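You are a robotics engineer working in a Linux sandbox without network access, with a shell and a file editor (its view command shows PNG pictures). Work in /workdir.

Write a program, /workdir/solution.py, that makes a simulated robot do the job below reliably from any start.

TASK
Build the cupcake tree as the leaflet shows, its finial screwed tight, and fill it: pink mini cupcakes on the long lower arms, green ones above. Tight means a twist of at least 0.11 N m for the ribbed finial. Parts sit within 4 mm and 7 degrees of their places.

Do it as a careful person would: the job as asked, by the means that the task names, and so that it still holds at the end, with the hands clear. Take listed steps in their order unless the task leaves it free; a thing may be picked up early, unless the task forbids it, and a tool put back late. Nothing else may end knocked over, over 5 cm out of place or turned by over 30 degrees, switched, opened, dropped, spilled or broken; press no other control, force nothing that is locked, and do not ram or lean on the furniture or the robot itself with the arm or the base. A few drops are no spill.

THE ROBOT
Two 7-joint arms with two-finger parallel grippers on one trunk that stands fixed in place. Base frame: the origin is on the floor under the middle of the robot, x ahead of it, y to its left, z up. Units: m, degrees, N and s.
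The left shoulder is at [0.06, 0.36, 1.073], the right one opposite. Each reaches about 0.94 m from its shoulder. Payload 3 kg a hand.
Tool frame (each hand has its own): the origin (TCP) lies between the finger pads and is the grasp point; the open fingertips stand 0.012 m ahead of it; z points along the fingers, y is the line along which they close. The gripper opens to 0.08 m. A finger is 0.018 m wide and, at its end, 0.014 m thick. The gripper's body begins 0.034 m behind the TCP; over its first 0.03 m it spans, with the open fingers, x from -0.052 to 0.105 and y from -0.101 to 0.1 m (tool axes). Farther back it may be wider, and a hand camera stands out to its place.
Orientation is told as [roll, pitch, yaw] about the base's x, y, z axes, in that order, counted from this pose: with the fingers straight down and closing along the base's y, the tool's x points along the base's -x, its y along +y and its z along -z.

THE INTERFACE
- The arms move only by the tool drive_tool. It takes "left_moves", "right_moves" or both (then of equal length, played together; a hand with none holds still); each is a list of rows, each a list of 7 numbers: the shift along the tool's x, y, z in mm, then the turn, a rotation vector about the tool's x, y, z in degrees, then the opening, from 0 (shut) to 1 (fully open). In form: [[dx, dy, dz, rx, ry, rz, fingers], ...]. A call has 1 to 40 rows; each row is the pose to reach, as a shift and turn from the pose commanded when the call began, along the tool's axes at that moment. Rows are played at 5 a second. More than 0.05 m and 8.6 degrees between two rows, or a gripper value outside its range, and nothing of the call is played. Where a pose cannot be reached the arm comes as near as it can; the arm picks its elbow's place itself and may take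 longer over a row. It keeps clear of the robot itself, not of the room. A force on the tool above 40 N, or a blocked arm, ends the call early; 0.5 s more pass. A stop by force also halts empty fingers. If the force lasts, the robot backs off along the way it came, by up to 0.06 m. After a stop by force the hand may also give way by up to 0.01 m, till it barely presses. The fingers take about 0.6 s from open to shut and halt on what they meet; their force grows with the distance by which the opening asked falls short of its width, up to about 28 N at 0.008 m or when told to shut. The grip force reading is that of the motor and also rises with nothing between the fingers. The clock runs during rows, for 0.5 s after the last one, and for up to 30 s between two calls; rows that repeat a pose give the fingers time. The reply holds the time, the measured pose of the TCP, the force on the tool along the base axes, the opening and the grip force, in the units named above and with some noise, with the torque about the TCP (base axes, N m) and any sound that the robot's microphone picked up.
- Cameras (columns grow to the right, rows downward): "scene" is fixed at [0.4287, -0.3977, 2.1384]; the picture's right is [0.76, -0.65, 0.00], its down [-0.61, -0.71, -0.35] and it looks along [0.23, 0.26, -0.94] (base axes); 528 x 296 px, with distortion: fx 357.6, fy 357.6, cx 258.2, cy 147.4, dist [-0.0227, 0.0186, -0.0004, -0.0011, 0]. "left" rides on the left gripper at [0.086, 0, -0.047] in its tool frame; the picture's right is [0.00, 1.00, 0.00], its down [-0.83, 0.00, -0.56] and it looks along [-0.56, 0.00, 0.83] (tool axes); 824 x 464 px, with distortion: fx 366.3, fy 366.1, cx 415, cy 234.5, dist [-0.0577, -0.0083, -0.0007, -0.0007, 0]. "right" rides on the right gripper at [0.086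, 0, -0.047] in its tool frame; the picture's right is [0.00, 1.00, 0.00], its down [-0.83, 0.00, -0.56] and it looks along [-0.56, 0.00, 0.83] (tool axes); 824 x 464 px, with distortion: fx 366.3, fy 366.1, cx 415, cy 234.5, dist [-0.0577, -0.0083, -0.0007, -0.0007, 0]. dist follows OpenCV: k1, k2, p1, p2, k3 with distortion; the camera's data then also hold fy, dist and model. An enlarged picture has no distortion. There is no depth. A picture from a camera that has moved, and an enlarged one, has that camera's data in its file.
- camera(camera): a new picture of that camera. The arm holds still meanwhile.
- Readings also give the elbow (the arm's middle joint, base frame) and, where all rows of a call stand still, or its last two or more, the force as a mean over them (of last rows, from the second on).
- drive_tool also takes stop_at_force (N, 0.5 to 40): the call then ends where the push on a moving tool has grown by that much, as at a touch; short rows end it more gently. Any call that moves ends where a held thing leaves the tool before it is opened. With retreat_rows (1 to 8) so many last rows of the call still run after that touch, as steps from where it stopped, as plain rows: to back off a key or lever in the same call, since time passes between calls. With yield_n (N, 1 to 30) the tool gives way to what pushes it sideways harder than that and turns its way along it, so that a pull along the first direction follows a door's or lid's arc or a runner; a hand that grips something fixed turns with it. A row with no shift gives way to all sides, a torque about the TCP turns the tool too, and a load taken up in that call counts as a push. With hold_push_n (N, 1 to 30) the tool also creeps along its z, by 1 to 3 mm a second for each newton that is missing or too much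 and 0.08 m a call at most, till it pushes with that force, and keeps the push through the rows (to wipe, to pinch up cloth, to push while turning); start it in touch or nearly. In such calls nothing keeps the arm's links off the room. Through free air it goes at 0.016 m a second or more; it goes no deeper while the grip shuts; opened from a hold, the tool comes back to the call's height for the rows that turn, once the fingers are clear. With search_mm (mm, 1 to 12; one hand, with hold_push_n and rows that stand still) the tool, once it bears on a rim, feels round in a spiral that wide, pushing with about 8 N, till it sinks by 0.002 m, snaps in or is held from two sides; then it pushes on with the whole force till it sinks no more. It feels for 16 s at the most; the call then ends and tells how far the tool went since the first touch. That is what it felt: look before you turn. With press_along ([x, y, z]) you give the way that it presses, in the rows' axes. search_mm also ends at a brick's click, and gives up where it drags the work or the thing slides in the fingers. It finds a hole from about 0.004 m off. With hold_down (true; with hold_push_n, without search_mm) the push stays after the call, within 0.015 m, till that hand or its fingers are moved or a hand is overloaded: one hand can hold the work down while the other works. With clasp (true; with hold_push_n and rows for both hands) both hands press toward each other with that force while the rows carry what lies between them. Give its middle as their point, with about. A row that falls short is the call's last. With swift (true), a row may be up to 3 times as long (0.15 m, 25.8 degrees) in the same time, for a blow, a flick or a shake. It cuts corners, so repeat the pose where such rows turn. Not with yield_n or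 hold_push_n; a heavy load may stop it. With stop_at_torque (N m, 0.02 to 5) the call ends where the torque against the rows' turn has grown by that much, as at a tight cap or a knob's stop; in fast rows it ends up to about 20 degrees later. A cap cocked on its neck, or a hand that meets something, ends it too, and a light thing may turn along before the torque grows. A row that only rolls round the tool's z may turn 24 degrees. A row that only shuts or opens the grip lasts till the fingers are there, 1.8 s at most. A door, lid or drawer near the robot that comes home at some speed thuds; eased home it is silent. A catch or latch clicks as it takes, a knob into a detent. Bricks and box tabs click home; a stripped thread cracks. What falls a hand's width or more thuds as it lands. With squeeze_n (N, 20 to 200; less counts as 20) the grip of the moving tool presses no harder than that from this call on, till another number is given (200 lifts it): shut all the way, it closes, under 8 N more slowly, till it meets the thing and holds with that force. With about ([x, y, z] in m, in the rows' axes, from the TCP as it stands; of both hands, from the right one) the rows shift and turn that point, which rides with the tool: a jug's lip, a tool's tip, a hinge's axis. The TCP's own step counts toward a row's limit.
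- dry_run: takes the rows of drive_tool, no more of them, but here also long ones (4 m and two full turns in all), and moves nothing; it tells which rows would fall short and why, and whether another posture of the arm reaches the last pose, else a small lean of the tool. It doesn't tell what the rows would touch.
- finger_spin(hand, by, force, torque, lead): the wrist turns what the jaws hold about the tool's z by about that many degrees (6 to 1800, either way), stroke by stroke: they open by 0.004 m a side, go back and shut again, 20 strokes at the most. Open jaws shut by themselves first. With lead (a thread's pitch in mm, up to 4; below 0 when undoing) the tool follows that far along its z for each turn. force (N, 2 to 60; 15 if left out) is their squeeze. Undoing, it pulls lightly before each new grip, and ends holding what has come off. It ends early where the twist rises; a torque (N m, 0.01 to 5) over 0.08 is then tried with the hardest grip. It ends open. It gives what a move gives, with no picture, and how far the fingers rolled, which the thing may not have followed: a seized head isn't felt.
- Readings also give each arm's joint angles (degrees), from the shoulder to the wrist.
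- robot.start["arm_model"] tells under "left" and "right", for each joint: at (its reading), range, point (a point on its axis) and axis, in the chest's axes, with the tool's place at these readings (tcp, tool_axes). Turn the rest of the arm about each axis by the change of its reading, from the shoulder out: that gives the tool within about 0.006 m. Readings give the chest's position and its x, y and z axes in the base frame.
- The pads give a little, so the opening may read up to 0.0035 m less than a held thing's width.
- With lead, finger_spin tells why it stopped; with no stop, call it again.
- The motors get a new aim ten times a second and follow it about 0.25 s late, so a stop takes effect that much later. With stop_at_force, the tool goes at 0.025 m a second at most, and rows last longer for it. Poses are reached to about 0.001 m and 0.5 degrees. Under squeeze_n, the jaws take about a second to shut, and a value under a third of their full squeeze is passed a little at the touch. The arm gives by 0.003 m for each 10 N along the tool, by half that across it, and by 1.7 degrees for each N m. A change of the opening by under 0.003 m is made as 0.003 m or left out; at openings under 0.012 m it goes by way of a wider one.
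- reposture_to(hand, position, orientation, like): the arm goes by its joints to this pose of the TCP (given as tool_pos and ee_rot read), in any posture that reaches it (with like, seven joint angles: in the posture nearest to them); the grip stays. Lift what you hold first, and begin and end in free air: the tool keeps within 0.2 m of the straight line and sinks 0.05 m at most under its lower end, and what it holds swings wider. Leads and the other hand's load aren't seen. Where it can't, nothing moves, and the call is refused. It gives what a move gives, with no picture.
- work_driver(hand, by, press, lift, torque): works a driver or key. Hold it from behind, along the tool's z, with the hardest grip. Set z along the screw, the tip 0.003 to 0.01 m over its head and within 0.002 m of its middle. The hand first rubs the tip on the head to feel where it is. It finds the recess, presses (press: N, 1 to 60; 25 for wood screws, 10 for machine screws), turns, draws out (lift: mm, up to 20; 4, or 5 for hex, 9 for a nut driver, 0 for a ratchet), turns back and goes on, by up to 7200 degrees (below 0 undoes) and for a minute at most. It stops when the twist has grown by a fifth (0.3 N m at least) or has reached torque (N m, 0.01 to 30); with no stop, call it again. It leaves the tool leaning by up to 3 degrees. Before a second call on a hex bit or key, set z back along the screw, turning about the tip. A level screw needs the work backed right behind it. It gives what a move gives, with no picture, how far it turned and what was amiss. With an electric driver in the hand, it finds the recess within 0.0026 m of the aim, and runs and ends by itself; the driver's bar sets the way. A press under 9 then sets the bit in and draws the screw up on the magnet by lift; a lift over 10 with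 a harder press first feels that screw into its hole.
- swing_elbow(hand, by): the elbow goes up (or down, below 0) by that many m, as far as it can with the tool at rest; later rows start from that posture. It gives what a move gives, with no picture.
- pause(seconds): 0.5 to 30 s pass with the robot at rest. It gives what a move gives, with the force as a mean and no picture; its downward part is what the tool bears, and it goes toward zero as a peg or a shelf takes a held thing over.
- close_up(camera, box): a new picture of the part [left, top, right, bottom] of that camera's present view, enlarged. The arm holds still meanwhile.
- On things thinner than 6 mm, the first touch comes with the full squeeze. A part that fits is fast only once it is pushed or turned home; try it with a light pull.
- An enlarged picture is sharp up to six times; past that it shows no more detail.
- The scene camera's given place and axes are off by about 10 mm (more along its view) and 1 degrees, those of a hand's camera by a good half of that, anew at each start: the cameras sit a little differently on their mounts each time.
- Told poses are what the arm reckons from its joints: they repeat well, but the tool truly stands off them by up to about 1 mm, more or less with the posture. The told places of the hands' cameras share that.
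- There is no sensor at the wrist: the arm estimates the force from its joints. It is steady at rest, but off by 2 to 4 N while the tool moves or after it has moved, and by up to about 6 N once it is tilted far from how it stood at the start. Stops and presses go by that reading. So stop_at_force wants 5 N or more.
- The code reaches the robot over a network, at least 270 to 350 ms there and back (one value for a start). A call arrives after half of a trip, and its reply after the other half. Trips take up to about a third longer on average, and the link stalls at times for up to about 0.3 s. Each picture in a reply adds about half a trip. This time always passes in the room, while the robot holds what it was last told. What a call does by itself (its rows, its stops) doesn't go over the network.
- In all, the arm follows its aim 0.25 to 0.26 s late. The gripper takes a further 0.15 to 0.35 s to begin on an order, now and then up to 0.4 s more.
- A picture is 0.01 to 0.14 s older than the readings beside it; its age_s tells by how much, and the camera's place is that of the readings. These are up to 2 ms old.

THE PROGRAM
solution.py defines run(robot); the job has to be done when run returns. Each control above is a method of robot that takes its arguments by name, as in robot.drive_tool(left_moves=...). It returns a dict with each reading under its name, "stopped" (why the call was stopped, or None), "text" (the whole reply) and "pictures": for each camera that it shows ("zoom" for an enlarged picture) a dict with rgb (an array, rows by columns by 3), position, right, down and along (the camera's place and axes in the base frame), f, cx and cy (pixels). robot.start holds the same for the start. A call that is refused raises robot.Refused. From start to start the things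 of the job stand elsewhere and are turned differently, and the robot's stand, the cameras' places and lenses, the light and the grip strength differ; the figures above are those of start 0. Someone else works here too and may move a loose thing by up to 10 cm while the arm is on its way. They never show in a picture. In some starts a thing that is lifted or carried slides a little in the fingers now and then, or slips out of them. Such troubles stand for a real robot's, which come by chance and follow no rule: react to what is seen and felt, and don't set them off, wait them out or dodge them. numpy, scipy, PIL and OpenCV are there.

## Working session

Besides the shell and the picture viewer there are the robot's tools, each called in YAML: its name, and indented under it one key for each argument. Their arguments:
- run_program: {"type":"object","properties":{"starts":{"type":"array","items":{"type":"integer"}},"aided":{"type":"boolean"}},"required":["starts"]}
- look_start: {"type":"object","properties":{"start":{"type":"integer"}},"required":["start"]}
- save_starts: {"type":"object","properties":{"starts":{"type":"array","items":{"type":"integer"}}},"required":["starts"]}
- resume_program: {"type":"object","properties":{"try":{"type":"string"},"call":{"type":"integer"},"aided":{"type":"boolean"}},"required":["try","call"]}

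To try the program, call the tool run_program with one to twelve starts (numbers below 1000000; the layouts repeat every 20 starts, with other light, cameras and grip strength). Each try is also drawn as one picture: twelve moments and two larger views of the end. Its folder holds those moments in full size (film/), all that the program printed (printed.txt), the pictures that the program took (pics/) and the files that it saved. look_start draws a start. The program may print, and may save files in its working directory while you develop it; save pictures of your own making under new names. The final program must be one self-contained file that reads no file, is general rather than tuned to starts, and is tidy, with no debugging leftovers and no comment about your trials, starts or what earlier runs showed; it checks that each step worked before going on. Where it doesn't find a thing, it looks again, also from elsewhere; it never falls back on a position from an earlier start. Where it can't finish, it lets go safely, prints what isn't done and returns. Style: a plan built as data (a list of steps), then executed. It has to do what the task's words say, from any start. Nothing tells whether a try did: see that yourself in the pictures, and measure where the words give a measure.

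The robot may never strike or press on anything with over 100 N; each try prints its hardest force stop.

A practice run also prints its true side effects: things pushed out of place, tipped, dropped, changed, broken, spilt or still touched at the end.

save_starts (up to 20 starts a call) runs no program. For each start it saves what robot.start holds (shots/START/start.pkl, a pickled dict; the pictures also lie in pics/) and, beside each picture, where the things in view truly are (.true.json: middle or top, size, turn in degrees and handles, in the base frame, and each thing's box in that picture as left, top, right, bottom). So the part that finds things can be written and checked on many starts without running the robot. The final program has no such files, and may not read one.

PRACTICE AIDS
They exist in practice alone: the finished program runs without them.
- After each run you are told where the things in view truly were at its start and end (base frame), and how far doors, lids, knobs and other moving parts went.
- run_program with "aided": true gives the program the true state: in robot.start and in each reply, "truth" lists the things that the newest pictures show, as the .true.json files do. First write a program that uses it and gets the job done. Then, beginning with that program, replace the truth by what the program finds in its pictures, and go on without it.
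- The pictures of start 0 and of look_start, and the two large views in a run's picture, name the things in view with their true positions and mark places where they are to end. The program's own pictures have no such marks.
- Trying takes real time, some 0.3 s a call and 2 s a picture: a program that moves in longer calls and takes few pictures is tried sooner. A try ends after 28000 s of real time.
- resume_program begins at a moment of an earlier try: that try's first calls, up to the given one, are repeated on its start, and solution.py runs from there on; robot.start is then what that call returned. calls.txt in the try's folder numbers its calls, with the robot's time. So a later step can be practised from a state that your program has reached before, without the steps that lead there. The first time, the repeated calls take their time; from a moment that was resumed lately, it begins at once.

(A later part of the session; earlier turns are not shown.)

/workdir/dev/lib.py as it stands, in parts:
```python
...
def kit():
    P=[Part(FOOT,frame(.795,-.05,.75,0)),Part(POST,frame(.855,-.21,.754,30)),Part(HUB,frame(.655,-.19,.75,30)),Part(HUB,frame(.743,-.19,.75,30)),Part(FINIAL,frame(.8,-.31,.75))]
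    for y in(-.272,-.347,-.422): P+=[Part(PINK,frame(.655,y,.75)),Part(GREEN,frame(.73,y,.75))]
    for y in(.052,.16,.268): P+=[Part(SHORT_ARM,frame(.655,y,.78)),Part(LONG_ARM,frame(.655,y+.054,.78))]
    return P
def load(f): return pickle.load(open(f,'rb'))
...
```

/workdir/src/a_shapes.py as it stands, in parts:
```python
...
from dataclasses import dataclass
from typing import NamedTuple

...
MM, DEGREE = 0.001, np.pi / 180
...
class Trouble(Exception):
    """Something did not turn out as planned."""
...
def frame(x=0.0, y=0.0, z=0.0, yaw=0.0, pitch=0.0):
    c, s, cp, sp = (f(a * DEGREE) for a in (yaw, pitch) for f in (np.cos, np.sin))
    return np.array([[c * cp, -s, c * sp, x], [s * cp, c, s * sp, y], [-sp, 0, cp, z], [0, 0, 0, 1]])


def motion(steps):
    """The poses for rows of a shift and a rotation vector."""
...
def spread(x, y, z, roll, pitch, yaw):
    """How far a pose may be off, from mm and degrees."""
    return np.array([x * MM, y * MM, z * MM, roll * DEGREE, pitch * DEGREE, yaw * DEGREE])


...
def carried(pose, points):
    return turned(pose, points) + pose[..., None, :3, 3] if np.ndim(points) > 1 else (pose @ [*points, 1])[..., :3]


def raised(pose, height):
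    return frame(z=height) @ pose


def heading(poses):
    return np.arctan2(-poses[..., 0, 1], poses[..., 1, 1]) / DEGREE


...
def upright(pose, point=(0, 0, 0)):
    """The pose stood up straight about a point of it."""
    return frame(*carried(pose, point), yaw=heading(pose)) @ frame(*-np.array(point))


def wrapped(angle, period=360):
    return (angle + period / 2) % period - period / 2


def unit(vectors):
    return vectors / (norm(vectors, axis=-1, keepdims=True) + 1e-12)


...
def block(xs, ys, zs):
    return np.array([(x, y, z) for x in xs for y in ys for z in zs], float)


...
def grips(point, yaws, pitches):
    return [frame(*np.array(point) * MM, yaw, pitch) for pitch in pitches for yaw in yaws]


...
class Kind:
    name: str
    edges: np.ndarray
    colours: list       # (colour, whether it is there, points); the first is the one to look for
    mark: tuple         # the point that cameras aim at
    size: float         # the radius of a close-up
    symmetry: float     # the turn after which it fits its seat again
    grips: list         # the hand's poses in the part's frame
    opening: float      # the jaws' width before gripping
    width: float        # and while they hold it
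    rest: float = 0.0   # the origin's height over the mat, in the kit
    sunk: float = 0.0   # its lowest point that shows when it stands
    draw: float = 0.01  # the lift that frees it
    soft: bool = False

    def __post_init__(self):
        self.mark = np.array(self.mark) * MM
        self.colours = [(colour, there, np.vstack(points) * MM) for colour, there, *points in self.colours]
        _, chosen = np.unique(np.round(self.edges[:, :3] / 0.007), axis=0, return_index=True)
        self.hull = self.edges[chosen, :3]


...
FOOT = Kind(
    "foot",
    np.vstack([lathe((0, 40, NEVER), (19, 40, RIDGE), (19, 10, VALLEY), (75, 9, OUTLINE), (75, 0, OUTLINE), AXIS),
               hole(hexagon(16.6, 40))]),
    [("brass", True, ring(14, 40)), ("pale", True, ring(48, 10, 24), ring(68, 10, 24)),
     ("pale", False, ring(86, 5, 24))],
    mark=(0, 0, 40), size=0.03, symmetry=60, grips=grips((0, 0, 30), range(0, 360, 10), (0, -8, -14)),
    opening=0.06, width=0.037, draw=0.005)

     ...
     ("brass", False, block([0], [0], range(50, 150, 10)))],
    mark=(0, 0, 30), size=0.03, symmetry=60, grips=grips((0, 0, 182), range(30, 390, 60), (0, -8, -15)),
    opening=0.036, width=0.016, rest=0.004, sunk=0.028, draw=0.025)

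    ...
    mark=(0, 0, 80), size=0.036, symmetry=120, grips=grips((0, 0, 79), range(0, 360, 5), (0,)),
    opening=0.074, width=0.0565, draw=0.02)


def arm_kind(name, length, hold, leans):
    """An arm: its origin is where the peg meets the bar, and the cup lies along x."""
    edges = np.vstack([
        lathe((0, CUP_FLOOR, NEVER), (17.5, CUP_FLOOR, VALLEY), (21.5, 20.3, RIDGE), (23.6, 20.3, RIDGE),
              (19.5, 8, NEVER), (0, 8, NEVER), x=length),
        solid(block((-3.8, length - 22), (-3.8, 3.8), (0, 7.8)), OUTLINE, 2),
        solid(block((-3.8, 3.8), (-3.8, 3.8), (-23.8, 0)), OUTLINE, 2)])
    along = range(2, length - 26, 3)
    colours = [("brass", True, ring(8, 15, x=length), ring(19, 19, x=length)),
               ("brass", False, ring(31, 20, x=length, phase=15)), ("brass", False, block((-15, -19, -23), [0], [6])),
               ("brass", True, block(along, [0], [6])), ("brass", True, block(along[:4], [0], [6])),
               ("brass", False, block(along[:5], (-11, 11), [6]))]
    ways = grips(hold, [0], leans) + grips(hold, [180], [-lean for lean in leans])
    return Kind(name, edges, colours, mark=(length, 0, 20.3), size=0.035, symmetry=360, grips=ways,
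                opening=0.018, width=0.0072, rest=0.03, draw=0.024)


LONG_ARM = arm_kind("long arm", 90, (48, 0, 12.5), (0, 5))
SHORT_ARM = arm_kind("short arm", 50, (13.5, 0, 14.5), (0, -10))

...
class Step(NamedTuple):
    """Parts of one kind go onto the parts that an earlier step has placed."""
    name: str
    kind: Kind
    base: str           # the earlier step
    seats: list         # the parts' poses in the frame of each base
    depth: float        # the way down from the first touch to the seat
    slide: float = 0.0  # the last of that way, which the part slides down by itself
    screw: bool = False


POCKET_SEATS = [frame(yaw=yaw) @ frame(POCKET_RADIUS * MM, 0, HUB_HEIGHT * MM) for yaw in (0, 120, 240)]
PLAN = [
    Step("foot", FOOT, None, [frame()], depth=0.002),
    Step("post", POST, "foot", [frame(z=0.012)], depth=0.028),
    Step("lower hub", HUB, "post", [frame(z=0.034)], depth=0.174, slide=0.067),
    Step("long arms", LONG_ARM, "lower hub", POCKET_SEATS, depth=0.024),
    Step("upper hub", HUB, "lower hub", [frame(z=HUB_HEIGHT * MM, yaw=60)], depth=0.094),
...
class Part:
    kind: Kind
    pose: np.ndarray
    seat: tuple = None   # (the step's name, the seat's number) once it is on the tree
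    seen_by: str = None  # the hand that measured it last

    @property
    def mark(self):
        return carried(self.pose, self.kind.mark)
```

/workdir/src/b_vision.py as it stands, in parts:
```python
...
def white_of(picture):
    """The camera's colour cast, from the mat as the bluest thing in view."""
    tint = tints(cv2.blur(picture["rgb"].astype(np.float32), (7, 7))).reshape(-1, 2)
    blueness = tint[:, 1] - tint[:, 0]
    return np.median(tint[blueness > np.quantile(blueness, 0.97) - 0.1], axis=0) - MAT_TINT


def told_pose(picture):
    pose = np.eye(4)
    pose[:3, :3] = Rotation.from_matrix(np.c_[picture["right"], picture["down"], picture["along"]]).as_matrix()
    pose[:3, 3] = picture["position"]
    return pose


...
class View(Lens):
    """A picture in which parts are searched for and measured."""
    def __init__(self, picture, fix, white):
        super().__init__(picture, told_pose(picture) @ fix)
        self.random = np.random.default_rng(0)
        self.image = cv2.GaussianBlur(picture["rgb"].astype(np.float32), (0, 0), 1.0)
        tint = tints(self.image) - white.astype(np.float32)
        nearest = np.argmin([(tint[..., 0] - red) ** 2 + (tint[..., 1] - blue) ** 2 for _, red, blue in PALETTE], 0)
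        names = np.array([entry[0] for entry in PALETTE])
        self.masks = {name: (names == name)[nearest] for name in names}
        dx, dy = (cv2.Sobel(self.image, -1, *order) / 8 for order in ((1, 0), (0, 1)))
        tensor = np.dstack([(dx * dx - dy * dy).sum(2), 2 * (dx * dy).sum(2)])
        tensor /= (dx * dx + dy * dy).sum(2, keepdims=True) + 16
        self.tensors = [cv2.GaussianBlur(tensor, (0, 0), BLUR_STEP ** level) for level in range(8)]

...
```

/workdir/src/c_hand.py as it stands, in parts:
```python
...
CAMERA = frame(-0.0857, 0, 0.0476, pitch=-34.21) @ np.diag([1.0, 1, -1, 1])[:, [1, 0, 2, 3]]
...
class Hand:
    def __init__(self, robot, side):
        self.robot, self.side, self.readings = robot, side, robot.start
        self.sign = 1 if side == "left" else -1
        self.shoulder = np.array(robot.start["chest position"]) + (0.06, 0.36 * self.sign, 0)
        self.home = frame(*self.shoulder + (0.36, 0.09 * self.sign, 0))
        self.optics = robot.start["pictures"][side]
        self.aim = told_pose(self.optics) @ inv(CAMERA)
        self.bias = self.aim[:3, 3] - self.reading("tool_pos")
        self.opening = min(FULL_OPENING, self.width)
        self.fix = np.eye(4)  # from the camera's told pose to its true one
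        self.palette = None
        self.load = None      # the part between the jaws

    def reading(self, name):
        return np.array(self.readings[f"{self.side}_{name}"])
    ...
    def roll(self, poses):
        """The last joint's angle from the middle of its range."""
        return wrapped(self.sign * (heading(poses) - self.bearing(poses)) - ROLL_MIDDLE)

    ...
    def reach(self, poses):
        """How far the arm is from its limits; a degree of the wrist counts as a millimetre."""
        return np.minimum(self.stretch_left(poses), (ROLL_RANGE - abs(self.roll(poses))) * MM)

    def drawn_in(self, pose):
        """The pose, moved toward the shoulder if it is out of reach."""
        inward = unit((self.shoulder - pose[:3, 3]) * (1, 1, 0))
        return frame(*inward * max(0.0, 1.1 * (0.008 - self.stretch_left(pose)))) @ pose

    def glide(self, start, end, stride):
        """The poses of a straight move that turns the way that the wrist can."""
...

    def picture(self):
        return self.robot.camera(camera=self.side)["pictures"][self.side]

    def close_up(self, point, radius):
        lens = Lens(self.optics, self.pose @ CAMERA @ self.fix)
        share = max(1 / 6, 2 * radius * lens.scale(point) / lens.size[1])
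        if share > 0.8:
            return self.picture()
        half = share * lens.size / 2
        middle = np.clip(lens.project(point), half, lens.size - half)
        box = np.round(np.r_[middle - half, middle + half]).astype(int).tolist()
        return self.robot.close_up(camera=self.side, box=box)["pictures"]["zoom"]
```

```bash
cd /workdir; python3 - <<'E'
s=open('src/a_shapes.py').read()
s=s.replace('''    draw: float = 0.01  # the lift that frees it
''','''    hover: float = 0.055  # the lift that frees it, and from where the hand sees it
''')
s=s.replace("opening=0.06, width=0.037, draw=0.005)","opening=0.06, width=0.037)")
s=s.replace("rest=0.004, sunk=0.028, draw=0.025)","rest=0.004, sunk=0.028)")
s=s.replace("opening=0.074, width=0.0565, draw=0.02)","opening=0.074, width=0.0565)")
s=s.replace("rest=0.03, draw=0.024)","rest=0.03, hover=hover)")
s=s.replace("def arm_kind(name, length, hold, leans):","def arm_kind(name, length, hold, leans, hover):")
s=s.replace("(48, 0, 12.5), (0, 5))","(48, 0, 12.5), (0, 5), hover=0.055)").replace("(13.5, 0, 14.5), (0, -10))","(13.5, 0, 14.5), (0, -10), hover=0.08)")
s=s.replace("mark=(0, 0, 30), size=0.03, symmetry=60, grips=grips((0, 0, 182)","mark=(0, 0, 30), size=0.2, symmetry=60, grips=grips((0, 0, 182)")
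s=s.replace("    return [frame(*np.array(point) * MM, yaw, pitch) for pitch in pitches for yaw in yaws]","    return np.array([frame(*np.array(point) * MM, yaw, pitch) for pitch in pitches for yaw in yaws])")
s=s.replace("ways = grips(hold, [0], leans) + grips(hold, [180], [-lean for lean in leans])","ways = np.r_[grips(hold, [0], leans), grips(hold, [180], -np.array(leans))]")
s=s.replace("    grips: list         #","    grips: np.ndarray   #")
s=s.replace("depth=0.174, slide=0.067","depth=0.174, slide=0.068")
s=s.replace('''    seen_by: str = None  # the hand that measured it last
''','')
open('src/a_shapes.py','w').write(s)
s=open('src/c_hand.py').read()
s=s.replace("        self.palette = None\n","        self.white = white_of(self.optics)\n")
s=s.replace('''        self.load = None      # the part between the jaws
''','''        self.load = None      # the part between the jaws
        self.grip = None      # the hand's pose in that part's frame
''')
s=s.replace('''    def picture(self):
        return self.robot.camera(camera=self.side)["pictures"][self.side]
''','''    def view(self):
        return View(self.robot.camera(camera=self.side)["pictures"][self.side], self.fix, self.white)
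''').replace("return self.picture()","return self.view()")
s=s.replace('''        return self.robot.close_up(camera=self.side, box=box)["pictures"]["zoom"]''','''        return View(self.robot.close_up(camera=self.side, box=box)["pictures"]["zoom"], self.fix, self.white)''')
open('src/c_hand.py','w').write(s)
s=open('src/b_vision.py').read()
s=s.replace('''        super().__init__(picture, told_pose(picture) @ fix)
''','''        self.told = told_pose(picture)
        super().__init__(picture, self.told @ fix)
''')
s+='''def adjust_camera(sightings, part):
    """From the told poses of a camera and the part's poses in it: its fix, the part's pose and the misfit."""
    points = part.kind.hull[norm(part.kind.hull - part.kind.mark, axis=1) < 0.04]
    standing = upright(part.pose, part.kind.mark) @ frame(*part.kind.mark)

    def unpack(shares):
        return (motion(shares[:6] * spread(6, 6, 6, 0.6, 0.6, 0.6)),
                standing @ motion(shares[6:] * spread(20, 20, 20, 0.5, 0.5, 20)) @ frame(*-part.kind.mark))

    def misfit(shares):
        fix, pose = unpack(shares)
        pairs = [(carried(inv(told @ fix) @ pose, points), carried(seen, points)) for told, seen in sightings]
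        return np.ravel([here[:, :2] * there[:, 2:] / here[:, 2:] - there[:, :2] for here, there in pairs])

    weight = 1 / (0.1 * MM * np.sqrt(len(points)))
    shares = least_squares(lambda trial: np.r_[weight * misfit(trial), trial], np.zeros(12)).x
    return *unpack(shares), np.sqrt(np.mean(misfit(shares) ** 2))


'''
open('src/b_vision.py','w').write(s)
E
cat > src/d_room.py <<'E'
# ---------------------------------------------------------------- room to move

# The hand as boxes in mm, from (x, |y|, z) to (x, |y|, z); the fingers' y counts from their pads.
BODY = np.array([[(-28, -103, 34), (28, 103, 135)], [(28, -20, 45), (54, 20, 90)],
                 [(-118, -20, 44), (-28, 20, 90)], [(-48, -48, 100), (48, 48, 300)]]) * MM
FINGERS = np.array([[(-9, 0, -12), (9, 14, 12)], [(-11, 6, 15), (11, 27, 34)]]) * MM
BODY_CORNERS = np.vstack([block(*box.T) for box in BODY])
FINGER_ALLOWANCE = 0.008  # the fingers may pass this much closer than the body
HOLDER_HEIGHT = 0.035     # of the racks and blocks on the mat
TIGHT, AMPLE = 0.004, 0.014


def clearance(poses, opening, cloud, floor):
    """For each pose of a hand, its gap to the cloud of points and to the holders on the mat."""
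    gaps = carried(poses, BODY_CORNERS)[..., 2].min(-1) - floor - HOLDER_HEIGHT
    low, high = poses[:, :3, 3].min(0), poses[:, :3, 3].max(0)
    cloud = cloud[((cloud > low - (0.16, 0.16, 0.035)) & (cloud < high + (0.16, 0.16, 1))).all(1)]
    if len(cloud):
        local = ((cloud - poses[:, None, :3, 3]) @ poses[:, :3, :3]).astype(np.float32).T
        local[1] = abs(local[1])
        for boxes, allowance in ((BODY, 0), (FINGERS + (0, opening / 2, 0), FINGER_ALLOWANCE)):
            for first, last in boxes.astype(np.float32)[..., None, None]:
                beyond = np.maximum(first - local, local - last)
                distance = np.sqrt((np.maximum(beyond, 0) ** 2).sum(0)) + np.minimum(beyond.max(0), 0)
                gaps = np.minimum(gaps, distance.min(0) + allowance)
    return gaps


class Move(NamedTuple):
    margin: float
    hand: Hand
    part: Part
    seat: int
    turn: np.ndarray  # to the like-shaped pose of the part that goes onto the seat
    grip: np.ndarray  # the hand's pose in that frame


class Room:
    """The mat's height and the parts, as far as they are known."""

    def __init__(self, floor=None, parts=()):
        self.floor, self.parts = floor, list(parts)

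    def cloud(self, without=None):
        return np.vstack([np.zeros((0, 3))] + [carried(part.pose, part.kind.hull)
                                               for part in self.parts if part is not without])

    def loose(self, kind):
        return [part for part in self.parts if part.kind is kind and not part.seat]

    def placed(self, name):
        return sorted((part for part in self.parts if part.seat and part.seat[0] == name), key=lambda part: part.seat)

    def seats(self, step):
        """The step's seats, each as its base and its pose."""
        return [(base, base.pose @ seat) for base in self.placed(step.base) for seat in step.seats]

    def empty_seats(self, step):
        taken = [part.seat[1] for part in self.placed(step.name)]
        return [number for number in range(len(self.seats(step))) if number not in taken]

    def margin(self, hand, poses):
        return np.minimum(hand.reach(poses), clearance(poses, hand.opening, self.cloud(hand.load), self.floor))

    def route(self, hand, end):
        """The rows of the best way there: straight, or else up, across and down."""
        cloud, start = self.cloud(hand.load), hand.aim
        nearby = cKDTree(cloud)
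        options = [[start, end]] + [
            [start, *(hand.drawn_in(raised(pose, height - pose[2, 3])) for pose in (start, end)), end]
            for height in max(start[2, 3], end[2, 3]) + np.arange(0, 0.22, 0.03)]
        rated = []
        for corners in options:
            poses = np.array([start] + [pose for leg in zip(corners, corners[1:]) for pose in hand.glide(*leg, 0.015)])
            gaps = np.minimum(hand.reach(poses) + AMPLE, clearance(poses, hand.opening, cloud, self.floor or 0))
            if hand.load:
                points = carried(poses @ inv(hand.grip), hand.load.kind.hull)
                gaps = np.minimum(gaps, nearby.query(points, distance_upper_bound=0.03)[0].min(1) - 0.003)
            rated.append((len(poses) + ((np.maximum(0.02 - gaps, 0) / 0.003) ** 2).sum(), gaps, corners))
        _, gaps, corners = min(rated, key=lambda rating: rating[0])
        if gaps.min() < min(0.001, gaps[0] - 0.002):
            raise Trouble(f"there is no free way for the {hand.side} hand")
        stride = 0.035 if hand.load else 0.045
        return [pose for leg in zip(corners, corners[1:]) for pose in (*hand.glide(*leg, stride), leg[1])]

    def viewpoints(self, hand, part, yaw):
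        """Poses on several sides from which the hand sees the part well, the best first."""
        cloud, rated = self.cloud(part) - part.mark, []
        stands = [(pitch, ahead, height) for pitch in (0, -12, -24)
                  for ahead, height in ((0, 0.06), (0.01, 0.09), (0.03, 0.12), (0.05, 0.16), (0.08, 0.22))]
        for turn in (0, 25, -25, 50, -50, 90, -90, 135, -135, 180):
            poses = np.array([frame(*part.mark, yaw + turn, pitch) @ frame(-ahead, 0, height)
                              for pitch, ahead, height in stands])
            sights = unit((poses @ CAMERA)[:, :3, 3] - part.mark)
            along = sights @ cloud.T
            hidden = ((along > 0.015) & ((cloud ** 2).sum(1) - along ** 2 < 0.025 ** 2)).sum(1)
            costs = np.array(stands) @ (-0.004, 0, 1) + 0.001 * abs(turn) + 0.002 * hidden
            costs[self.margin(hand, poses) < 0.01] = np.inf
            rated.append((costs.min(), poses[costs.argmin()]))
        return [pose for cost, pose in sorted(rated, key=lambda rating: rating[0]) if cost < np.inf]


class Ways:
    """The ways in which the hands can bring these parts to a step's seats, given as {number: pose}."""

    def __init__(self, room, hands, step, parts, seats):
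        self.hands, self.parts, self.seats, self.kind = hands, parts, seats, step.kind
        kind, cloud = step.kind, room.cloud()
        leans = np.arcsin(norm(kind.grips[:, :2, 2], axis=1)) / DEGREE
        self.turns = kind.grips[:, None] @ inv(kind.grips)
        symmetry = kind.symmetry if step.base else 360
        alike = (self.turns[..., 2, 2] > 1 - 1e-6) & (abs(wrapped(heading(self.turns), symmetry)) < 0.1)
        self.costs = np.where(alike, 0.0001 * leans, np.inf)
        self.heights = step.slide, max(step.depth + 0.012, step.slide + kind.hover)
        self.picks, self.gaps = {}, {}
        for part in parts:
            stages = [raised(part.pose @ kind.grips, share * kind.hover) for share in (0, 0.5, 1)]
            gaps = [clearance(poses, kind.opening, cloud, room.floor) for poses in stages]
            for hand in hands:
                self.picks[part, hand] = np.min(gaps + [hand.reach(poses) for poses in stages], axis=0)
        for number, seat in seats.items():
            cloud_then = np.r_[cloud, carried(raised(seat, step.slide), kind.hull)]
            self.gaps[number] = np.min([clearance(raised(seat @ kind.grips, height), kind.opening, cloud_then, room.floor)
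                                        for height in np.linspace(*self.heights, 3)], axis=0)

    def room_at(self, hand, number, shift=np.eye(4)):
        """The margin of each grip at a seat, with the tree shifted so."""
        poses = shift @ self.seats[number] @ self.kind.grips
        return np.min([self.gaps[number]] + [hand.reach(raised(poses, height)) for height in self.heights], axis=0)

    def best(self, part, number, shift=np.eye(4)):
        moves = []
        for hand in self.hands:
            margins = np.minimum(np.minimum(self.picks[part, hand], AMPLE)[:, None], self.room_at(hand, number, shift))
            rolls = [hand.roll(pose @ self.kind.grips) for pose in (part.pose, shift @ self.seats[number])]
            margins -= self.costs + 5e-6 * (abs(rolls[0][:, None] - rolls[1]) + 2 * abs(rolls[1]))
            pick, place = np.unravel_index(margins.argmax(), margins.shape)
            moves.append(Move(margins.max(), hand, part, number, self.turns[pick, place], self.kind.grips[place]))
        return max(moves, key=lambda move: move.margin)

    def share_out(self, parts, shift=np.eye(4)):
        """A move for each seat, the tightest first."""
        table = {(part, number): self.best(part, number, shift) for part in parts for number in self.seats}
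        plans = [sorted((table[pair] for pair in zip(order, self.seats)), key=lambda move: move.margin)
                 for order in permutations(parts, len(self.seats))]
        return max(plans, key=lambda plan: [round(move.margin, 4) for move in plan])

    def next_move(self):
        """A part that no hand can take straight to its seat is handed on by way of another seat."""
        loose = [part for part in self.parts if not part.seat]
        plan = self.share_out(loose)
        easy = [move for move in plan if move.margin > TIGHT]
        relays = [self.best(part, plan[0].seat) for part in self.parts if part.seat]
        return easy[0] if easy else max(plan[:1] + relays, key=lambda move: move.margin)


def choose_site(room, hands, foot):
    """Where, close to where it stands, the foot leaves the hands the most room for all the steps.

    Gives the like-shaped pose of the foot from which the tree counts, and its pose at the site.
    """
    rehearsal = Room(room.floor, [part for part in room.parts if part is not foot])
    rehearsal.parts.append(Part(FOOT, foot.pose, (PLAN[0].name, 0)))
    all_ways = []
    for step in PLAN[1:]:
        seats = {number: pose for number, (_, pose) in enumerate(rehearsal.seats(step))}
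        all_ways.append(Ways(rehearsal, hands, step, [] if step.kind.soft else rehearsal.loose(step.kind), seats))
        for part, (number, pose) in zip(rehearsal.loose(step.kind), seats.items()):
            rehearsal.parts[rehearsal.parts.index(part)] = Part(part.kind, pose, (step.name, number))

    def margins(ways, shift):
        if len(ways.parts) >= len(ways.seats):
            return [move.margin for move in ways.share_out(ways.parts, shift)]
        return [max((ways.room_at(hand, number, shift) - ways.costs.diagonal()).max() for hand in hands)
                for number in ways.seats]

    def crowding(site):
        shift = site @ inv(foot.pose)
        gaps = np.concatenate([margins(ways, shift) for ways in all_ways])
        return np.exp(-gaps / 0.003).sum() + norm(site[:3, 3] - foot.pose[:3, 3])

    neighbours = cKDTree(room.cloud(foot)[:, :2])
    shifts = [shift for shift in block(*[np.arange(-45, 46, 15) * MM] * 2, [0]) if norm(shift) < 0.048]
    sites = [(frame(yaw=count), frame(*shift) @ foot.pose @ frame(yaw=count + turn))
             for count in (0, 60) for turn in range(-24, 25, 6) for shift in shifts
             if neighbours.query((foot.pose[:3, 3] + shift)[:2])[0] > 0.09 or not shift.any()]
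    count, site = min(sites, key=lambda pair: crowding(pair[1]))
    return foot.pose @ count, site


E
sed -i 's/^from typing import NamedTuple/from itertools import permutations\nfrom typing import NamedTuple/' src/a_shapes.py
cat > dev/t4.py <<'E'
from lib import *
class R: start=load('../shots/0/start.pkl')
hands=[Hand(R,s) for s in('left','right')]
room=Room(.75,kit()); foot=room.parts[0]
t=time.time()
if len(sys.argv)>1: site=frame(*map(float,sys.argv[1:3]),.75,float(sys.argv[3])); 
else: foot.pose,site=choose_site(room,hands,foot)
print(site[:3,3]*1000,heading(site),time.time()-t)
m=Ways(room,hands,PLAN[0],[foot],{0:site}).next_move(); print('foot',m.margin,m.hand.side,heading(site@m.grip),np.degrees(m.grip[2,0]))
foot.pose=site; foot.seat=('foot',0)
for h in hands: h.aim=h.home
def trip(h,end):
    t=time.time(); r=room.route(h,end); h.aim=end; return '%d rows top %.3f %.1fs'%(len(r),max(p[2,3] for p in r),time.time()-t)
for step in PLAN[1:]:
    while room.empty_seats(step):
        t=time.time(); S=room.seats(step)
        w=Ways(room,hands,step,room.loose(step.kind)+(room.placed(step.name) if step.kind.soft else []),{n:S[n][1] for n in room.empty_seats(step)})
        m=w.next_move(); h=m.hand; p=m.part; p.pose=p.pose@m.turn; goal=S[m.seat][1]@m.grip
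        print(step.name,m.seat,'%.1f'%(m.margin*1000),h.side,p.pose[:2,3]*1000,'yaw %d -> %d'%(heading(p.pose@m.grip),heading(goal)),'lean %d'%np.degrees(-np.arcsin(m.grip[2,0])),'roll %d %d'%(h.roll(p.pose@m.grip),h.roll(goal)),'%.1fs'%(time.time()-t))
        t=time.time(); V=room.viewpoints(h,S[m.seat][0],heading(goal)); v=V[0]
        print('     view',len(V),(inv(v)@[*S[m.seat][0].mark,1])[:3]*1000,round(heading(v)),'lean %d'%np.degrees(-np.arcsin(v[2,0])),'%.1fs'%(time.time()-t),end=' | '); print(trip(h,v),end=' | ')
        h.opening=step.kind.opening
        print(trip(h,raised(p.pose@m.grip,p.kind.hover)),end=' | '); h.load,h.grip=p,m.grip; h.opening=step.kind.width
        print(trip(h,raised(goal,step.depth+.012))); h.load=None; h.opening=step.kind.opening; h.aim=raised(goal,step.slide+p.kind.hover)
        p.pose=S[m.seat][1]; p.seat=(step.name,m.seat)
E
cd dev; python3 t4.py .75 -.06 80
```

```text
[750. -60. 750.] 80.0 5.030632019042969e-05
foot 0.005283525256991777 right 29.99999999999999 7.974031306759855
post 0 7.5 right [ 855. -210.] yaw 59 -> 49 lean -14 roll -4 18 0.0s
     view 8 [  0.   0. -60.] 50 lean 0 0.0s | 14 rows top 1.056 0.1s | 13 rows top 0.991 0.0s | 12 rows top 1.021 0.0s
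lower hub 0 6.8 right [ 655. -190.] yaw 19 -> 70 lean 0 roll 40 -1 0.0s
     view 8 [  50.    0. -160.] 70 lean 0 0.0s | 5 rows top 0.987 0.0s | 8 rows top 0.942 0.0s | 17 rows top 1.091 0.0s
long arms 2 6.1 right [655. 106.] yaw 180 -> 139 lean 0 roll -99 -76 0.0s
     view 8 [ 10.  -0. -90.] 140 lean 0 0.0s | 10 rows top 0.994 0.0s | 14 rows top 0.996 0.0s | 20 rows top 1.044 0.1s
long arms 1 9.3 left [655. 214.] yaw 180 -> 19 lean -5 roll -122 100 0.0s
     view 5 [ 10.   0. -90.] 20 lean -12 0.0s | 15 rows top 1.065 0.0s | 27 rows top 0.958 0.1s | 45 rows top 1.135 0.1s
long arms 0 10.6 left [655. 322.] yaw 180 -> -100 lean -5 roll -131 -28 0.0s
     view 5 [ 10.   0. -90.] -100 lean -12 0.0s | 22 rows top 0.992 0.0s | 12 rows top 0.952 0.1s | 12 rows top 0.924 0.1s
upper hub 0 13.9 right [ 743. -190.] yaw 80 -> 70 lean 0 roll -21 -1 0.0s
     view 9 [ 10.   0. -90.] 70 lean 0 0.0s | 15 rows top 0.996 0.0s | 9 rows top 0.966 0.1s | 14 rows top 1.091 0.1s
short arms 2 7.6 right [655.  52.] yaw 0 -> 19 lean -10 roll 79 48 0.0s
     view 9 [ -0.  -0. -60.] 20 lean 0 0.0s | 8 rows top 1.016 0.0s | 12 rows top 1.016 0.1s | 14 rows top 1.036 0.1s
short arms 1 7.7 right [655. 160.] yaw 180 -> 79 lean 10 roll -94 -13 0.0s
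     view 8 [  0.   0. -60.] 80 lean 0 0.0s | 9 rows top 1.046 0.0s | 14 rows top 1.005 0.1s | 22 rows top 1.036 0.1s
short arms 0 7.7 left [655. 268.] yaw 180 -> -40 lean 0 roll -126 35 0.0s
     view 5 [  0.  -0. -60.] -40 lean -12 0.0s | 14 rows top 1.015 0.0s | 20 rows top 1.007 0.2s | 27 rows top 1.036 0.2s
finial 0 13.9 right [ 800. -310.] yaw 29 -> 64 lean 0 roll 18 3 0.0s
     view 9 [  0.   0. -60.] 65 lean 0 0.0s | 4 rows top 1.039 0.0s | 15 rows top 1.016 0.2s | 18 rows top 1.039 0.2s
pink cupcakes 2 7.6 right [ 655. -347.] yaw 135 -> 144 lean 8 roll -88 -83 0.9s
     view 4 [  0.   0. -60.] 95 lean -24 0.0s | 11 rows top 1.038 0.1s | 8 rows top 0.934 0.2s | 17 rows top 0.964 0.2s
pink cupcakes 1 9.1 right [ 655. -422.] yaw 0 -> 29 lean 0 roll 39 39 0.8s
     view 9 [  0.   0. -60.] 30 lean 0 0.0s | 22 rows top 1.027 0.1s | 9 rows top 0.940 0.2s | 18 rows top 0.964 0.2s
pink cupcakes 0 8.7 left [645.69 -97.96] yaw 9 -> -90 lean 0 roll 93 -21 0.7s
     view 8 [ -0.   0. -60.] -90 lean 0 0.0s | 8 rows top 1.037 0.1s | 20 rows top 1.027 0.1s | 21 rows top 1.027 0.1s
pink cupcakes 1 9.1 right [ 655. -272.] yaw 14 -> 29 lean 0 roll 38 39 0.7s
     view 9 [  0.   0. -60.] 30 lean 0 0.0s | 2 rows top 0.956 0.0s | 11 rows top 0.956 0.1s | 13 rows top 0.964 0.1s
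green cupcakes 2 6.7 right [ 730. -422.] yaw 135 -> 174 lean 14 roll -95 -106 0.4s
     view 3 [  0.   0. -60.] 40 lean -12 0.0s | 10 rows top 1.035 0.1s | 22 rows top 1.035 0.3s | 23 rows top 1.044 0.3s
green cupcakes 1 9.5 right [ 730. -347.] yaw 45 -> 64 lean 0 roll 1 -1 0.3s
     view 9 [  0.   0. -60.] 65 lean 0 0.0s | 16 rows top 1.046 0.0s | 8 rows top 1.007 0.2s | 18 rows top 1.044 0.2s
green cupcakes 0 9.5 right [ 730. -272.] yaw 55 -> 74 lean 0 roll -2 -1 0.3s
     view 9 [  0.   0. -60.] 75 lean 0 0.0s | 4 rows top 1.043 0.0s | 16 rows top 1.066 0.2s | 20 rows top 1.074 0.2s
```

```bash
cd /workdir/dev; python3 t4.py | grep -v view
```

```text
[750. -50. 750.] 72.0 4.037454605102539
foot 0.012263318720379088 right 41.99999999999997 7.974031306759855
post 0 7.5 right [ 855. -210.] yaw 59 -> 101 lean -14 roll -4 -32 0.0s
lower hub 0 6.8 right [ 655. -190.] yaw 24 -> 66 lean 0 roll 35 2 0.0s
long arms 2 6.2 right [655. 106.] yaw 180 -> 131 lean 0 roll -99 -67 0.0s
long arms 1 9.4 left [655. 214.] yaw 180 -> 11 lean -5 roll -122 91 0.0s
long arms 0 10.5 left [655. 322.] yaw 180 -> -108 lean -5 roll -131 -37 0.0s
upper hub 0 13.8 right [ 743. -190.] yaw 80 -> 62 lean 0 roll -21 7 0.0s
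short arms 1 7.7 right [655. 160.] yaw 180 -> 71 lean 10 roll -94 -4 0.0s
short arms 0 9.5 left [655. 268.] yaw 180 -> -48 lean 0 roll -126 26 0.0s
short arms 2 -9.3 right [655.  52.] yaw 0 -> 11 lean -10 roll 79 56 0.0sTraceback (most recent call last):
  File "/workdir/dev/t4.py", line 23, in <module>
    print(trip(h,raised(p.pose@m.grip,p.kind.hover)),end=' | '); h.load,h.grip=p,m.grip; h.opening=step.kind.width
          ~~~~^^^^^^^^^^^^^^^^^^^^^^^^^^^^^^^^^^^^^^
  File "/workdir/dev/t4.py", line 13, in trip
    t=time.time(); r=room.route(h,end); h.aim=end; return '%d rows top %.3f %.1fs'%(len(r),max(p[2,3] for p in r),time.time()-t)
                     ~~~~~~~~~~^^^^^^^
  File "solution", line 738, in route
lib.Trouble: there is no free way for the right hand
```

```bash
cd /workdir; python3 - <<'E'
s=open('src/d_room.py').read()
a=s.index('class Ways:')
s=s[:a]+'''class Ways:
    """The ways in which the hands can bring these parts to the empty seats of a step."""

    def __init__(self, room, hands, step, parts, known_gaps=None):
        kind, cloud = step.kind, room.cloud()
        self.hands, self.parts, self.kind = hands, parts, kind
        self.seats = {number: room.seats(step)[number][1] for number in room.empty_seats(step)}
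        self.leans = np.arcsin(kind.grips[:, 2, 0]) / DEGREE
        self.picks, self.places, self.gaps = {}, {}, known_gaps or {}
        for part in parts:
            stages = raised(part.pose @ kind.grips, np.linspace(0, kind.hover, 3))
            gaps = [clearance(poses, kind.opening, cloud, room.floor) for poses in stages]
            for hand in hands:
                self.picks[part, hand] = np.min([*gaps, *hand.reach(stages)], axis=0)
        for number, seat in self.seats.items():
            stages = raised(seat @ kind.grips, np.linspace(step.slide, max(step.approach, step.slide + kind.hover), 3))
            if number not in self.gaps:
                filled = np.r_[cloud, carried(raised(seat, step.slide), kind.hull)]
                self.gaps[number] = [clearance(poses, kind.opening, filled, room.floor) for poses in stages]
            for hand in hands:
                margins = np.min([*self.gaps[number], *hand.reach(stages)], axis=0)
                self.places[number, hand] = np.minimum(margins, AMPLE) - 0.0001 * abs(self.leans)

    def best(self, part, number):
        grips = self.kind.grips
        turns = heading(grips)[:, None] - heading(grips)
        unlike = abs(wrapped(turns, self.kind.symmetry)) + abs(self.leans[:, None] - self.leans) > 0.1
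        moves = []
        for hand in self.hands:
            before, after = (hand.roll(pose @ grips) for pose in (part.pose, self.seats[number]))
            margins = np.minimum(self.picks[part, hand][:, None], self.places[number, hand])
            margins -= unlike + 5e-6 * (abs(before[:, None] - after) + 2 * abs(after))
            pick, place = np.unravel_index(margins.argmax(), margins.shape)
            moves.append(Move(margins.max(), hand, part, number, frame(yaw=turns[pick, place]), grips[place]))
        return max(moves, key=lambda move: move.margin)

    def share_out(self):
        """A move from the kit for each seat, the tightest first."""
        loose = [part for part in self.parts if not part.seat]
        table = {(part, number): self.best(part, number) for part in loose for number in self.seats}
        plans = [sorted((table[pair] for pair in zip(order, self.seats)), key=lambda move: move.margin)
                 for order in permutations(loose, len(self.seats))]
        return max(plans, key=lambda plan: [round(move.margin, 4) for move in plan])

    def next_move(self):
        """What no hand can take straight to its seat is handed on by way of another seat."""
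        plan = self.share_out()
        easy = [move for move in plan if move.margin > TIGHT]
        relays = [self.best(part, plan[0].seat) for part in self.parts if part.seat]
        return easy[0] if easy else max(plan[:1] + relays, key=lambda move: move.margin)


def choose_site(room, hands, foot):
    """Rehearses the plan with the foot shifted and turned a little, for the most room in all its steps.

    Gives the like-shaped pose of the foot from which the tree counts, and that pose at the best site.
    """
    known_gaps = {}

    def crowding(site, bound):
        rooms = [Room(room.floor, [part for part in room.parts if part is not foot] + [Part(FOOT, site, ("foot", 0))])]
        for step in PLAN[1:-1]:
            rooms.append(rooms[-1].after(step))
        total = norm(site[:3, 3] - foot.pose[:3, 3])
        for step, then in reversed(list(zip(PLAN[1:], rooms))):
            parts = [] if step.kind.soft else then.loose(step.kind)
            ways = Ways(then, hands, step, parts, known_gaps.get(step.name))
            known_gaps[step.name] = ways.gaps
            margins = ([move.margin for move in ways.share_out()] if parts else
                       [max(ways.places[number, hand].max() for hand in hands) for number in ways.seats])
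            total += np.exp(-np.array(margins) / 0.003).sum()
            if total > bound:
                break
        return total

    neighbours = cKDTree(room.cloud(foot)[:, :2])
    shifts = [shift for shift in block(*[np.arange(-4, 5) * 0.011] * 2, [0]) if norm(shift) < 0.046
              and (neighbours.query((foot.pose[:3, 3] + shift)[:2])[0] > 0.09 or not shift.any())]
    shifts.sort(key=lambda shift: norm(foot.pose[:2, 3] + shift[:2]))
    best = np.inf, None, None
    for shift, count, turn in product(shifts, (0, 60), range(-24, 25, 4)):
        start = foot.pose @ frame(yaw=count)
        site = frame(*shift) @ start @ frame(yaw=turn)
        best = min(best, (crowding(site, best[0]), start, site), key=lambda option: option[0])
    return best[1:]


'''
s=s.replace('''    def margin(self, hand, poses):''','''    def after(self, step):
        """The room as it will be after that step."""
        moved = self.loose(step.kind)[:len(self.seats(step))]
        return Room(self.floor, [part for part in self.parts if part not in moved]
                    + [Part(step.kind, pose, (step.name, number)) for number, (_, pose) in enumerate(self.seats(step))])

    def margin(self, hand, poses):''')
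open('src/d_room.py','w').write(s)
s=open('src/a_shapes.py').read()
s=s.replace('''def raised(pose, height):
    return frame(z=height) @ pose
''','''def raised(poses, heights):
    return np.add.outer(heights, np.zeros_like(poses)) * frame(z=1)[2:3, 3:] * LIFT + poses
''') if 0 else s.replace('''def raised(pose, height):
    return frame(z=height) @ pose
''','''def raised(poses, heights):
    lift = np.zeros_like(poses)
    lift[..., 2, 3] = 1
    return poses + np.multiply.outer(heights, lift)
''')
s=s.replace('''    screw: bool = False
''','''    screw: bool = False

    @property
    def approach(self):
        return self.depth + 0.012
''')
s=s.replace("import permutations","import permutations, product")
open('src/a_shapes.py','w').write(s)
s=open('dev/t4.py').read()
s=s.replace("m=Ways(room,hands,PLAN[0],[foot],{0:site}).next_move(); print('foot',m.margin,m.hand.side,heading(site@m.grip),np.degrees(m.grip[2,0]))\n","")
s=s.replace(",{n:S[n][1] for n in room.empty_seats(step)})",")")
open('dev/t4.py','w').write(s)
E
cd dev; python3 t4.py | grep -v view
```

```text
[751. -50. 750.] 75.99999999999999 3.60846209526062
post 0 7.5 right [ 855. -210.] yaw 59 -> 105 lean -14 roll -4 -36 0.0s
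lower hub 0 6.8 right [ 655. -190.] yaw 24 -> 70 lean 0 roll 35 -1 0.0s
long arms 2 6.1 right [655. 106.] yaw 180 -> 135 lean 0 roll -99 -71 0.0s
long arms 1 9.3 left [655. 322.] yaw 180 -> 15 lean -5 roll -131 95 0.0s
long arms 0 10.6 left [655. 214.] yaw 180 -> -104 lean -5 roll -122 -33 0.0s
upper hub 0 13.9 right [ 743. -190.] yaw 84 -> 70 lean 0 roll -26 -1 0.0s
short arms 2 7.6 right [655.  52.] yaw 0 -> 15 lean -10 roll 79 52 0.0s
short arms 1 7.7 right [655. 160.] yaw 180 -> 75 lean 10 roll -94 -8 0.0s
short arms 0 9.4 left [655. 268.] yaw 180 -> -44 lean 0 roll -126 31 0.0s
finial 0 13.9 right [ 800. -310.] yaw 29 -> 60 lean 0 roll 18 8 0.0s
pink cupcakes 2 7.6 right [ 655. -347.] yaw 134 -> 140 lean 8 roll -88 -79 0.9s
pink cupcakes 1 9.1 right [ 655. -422.] yaw -5 -> 25 lean 0 roll 44 44 0.8s
pink cupcakes 0 8.7 left [644.3 -80.6] yaw 5 -> -94 lean 0 roll 88 -26 0.7s
pink cupcakes 1 9.0 right [ 655. -272.] yaw 10 -> 25 lean 0 roll 43 44 0.7s
green cupcakes 2 6.6 right [ 730. -422.] yaw -180 -> -149 lean 14 roll -140 -142 0.3s
green cupcakes 1 9.5 right [ 730. -347.] yaw 45 -> 65 lean 0 roll 1 -1 0.3s
green cupcakes 0 9.5 right [ 730. -272.] yaw 55 -> 75 lean 0 roll -2 -1 0.3s
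```

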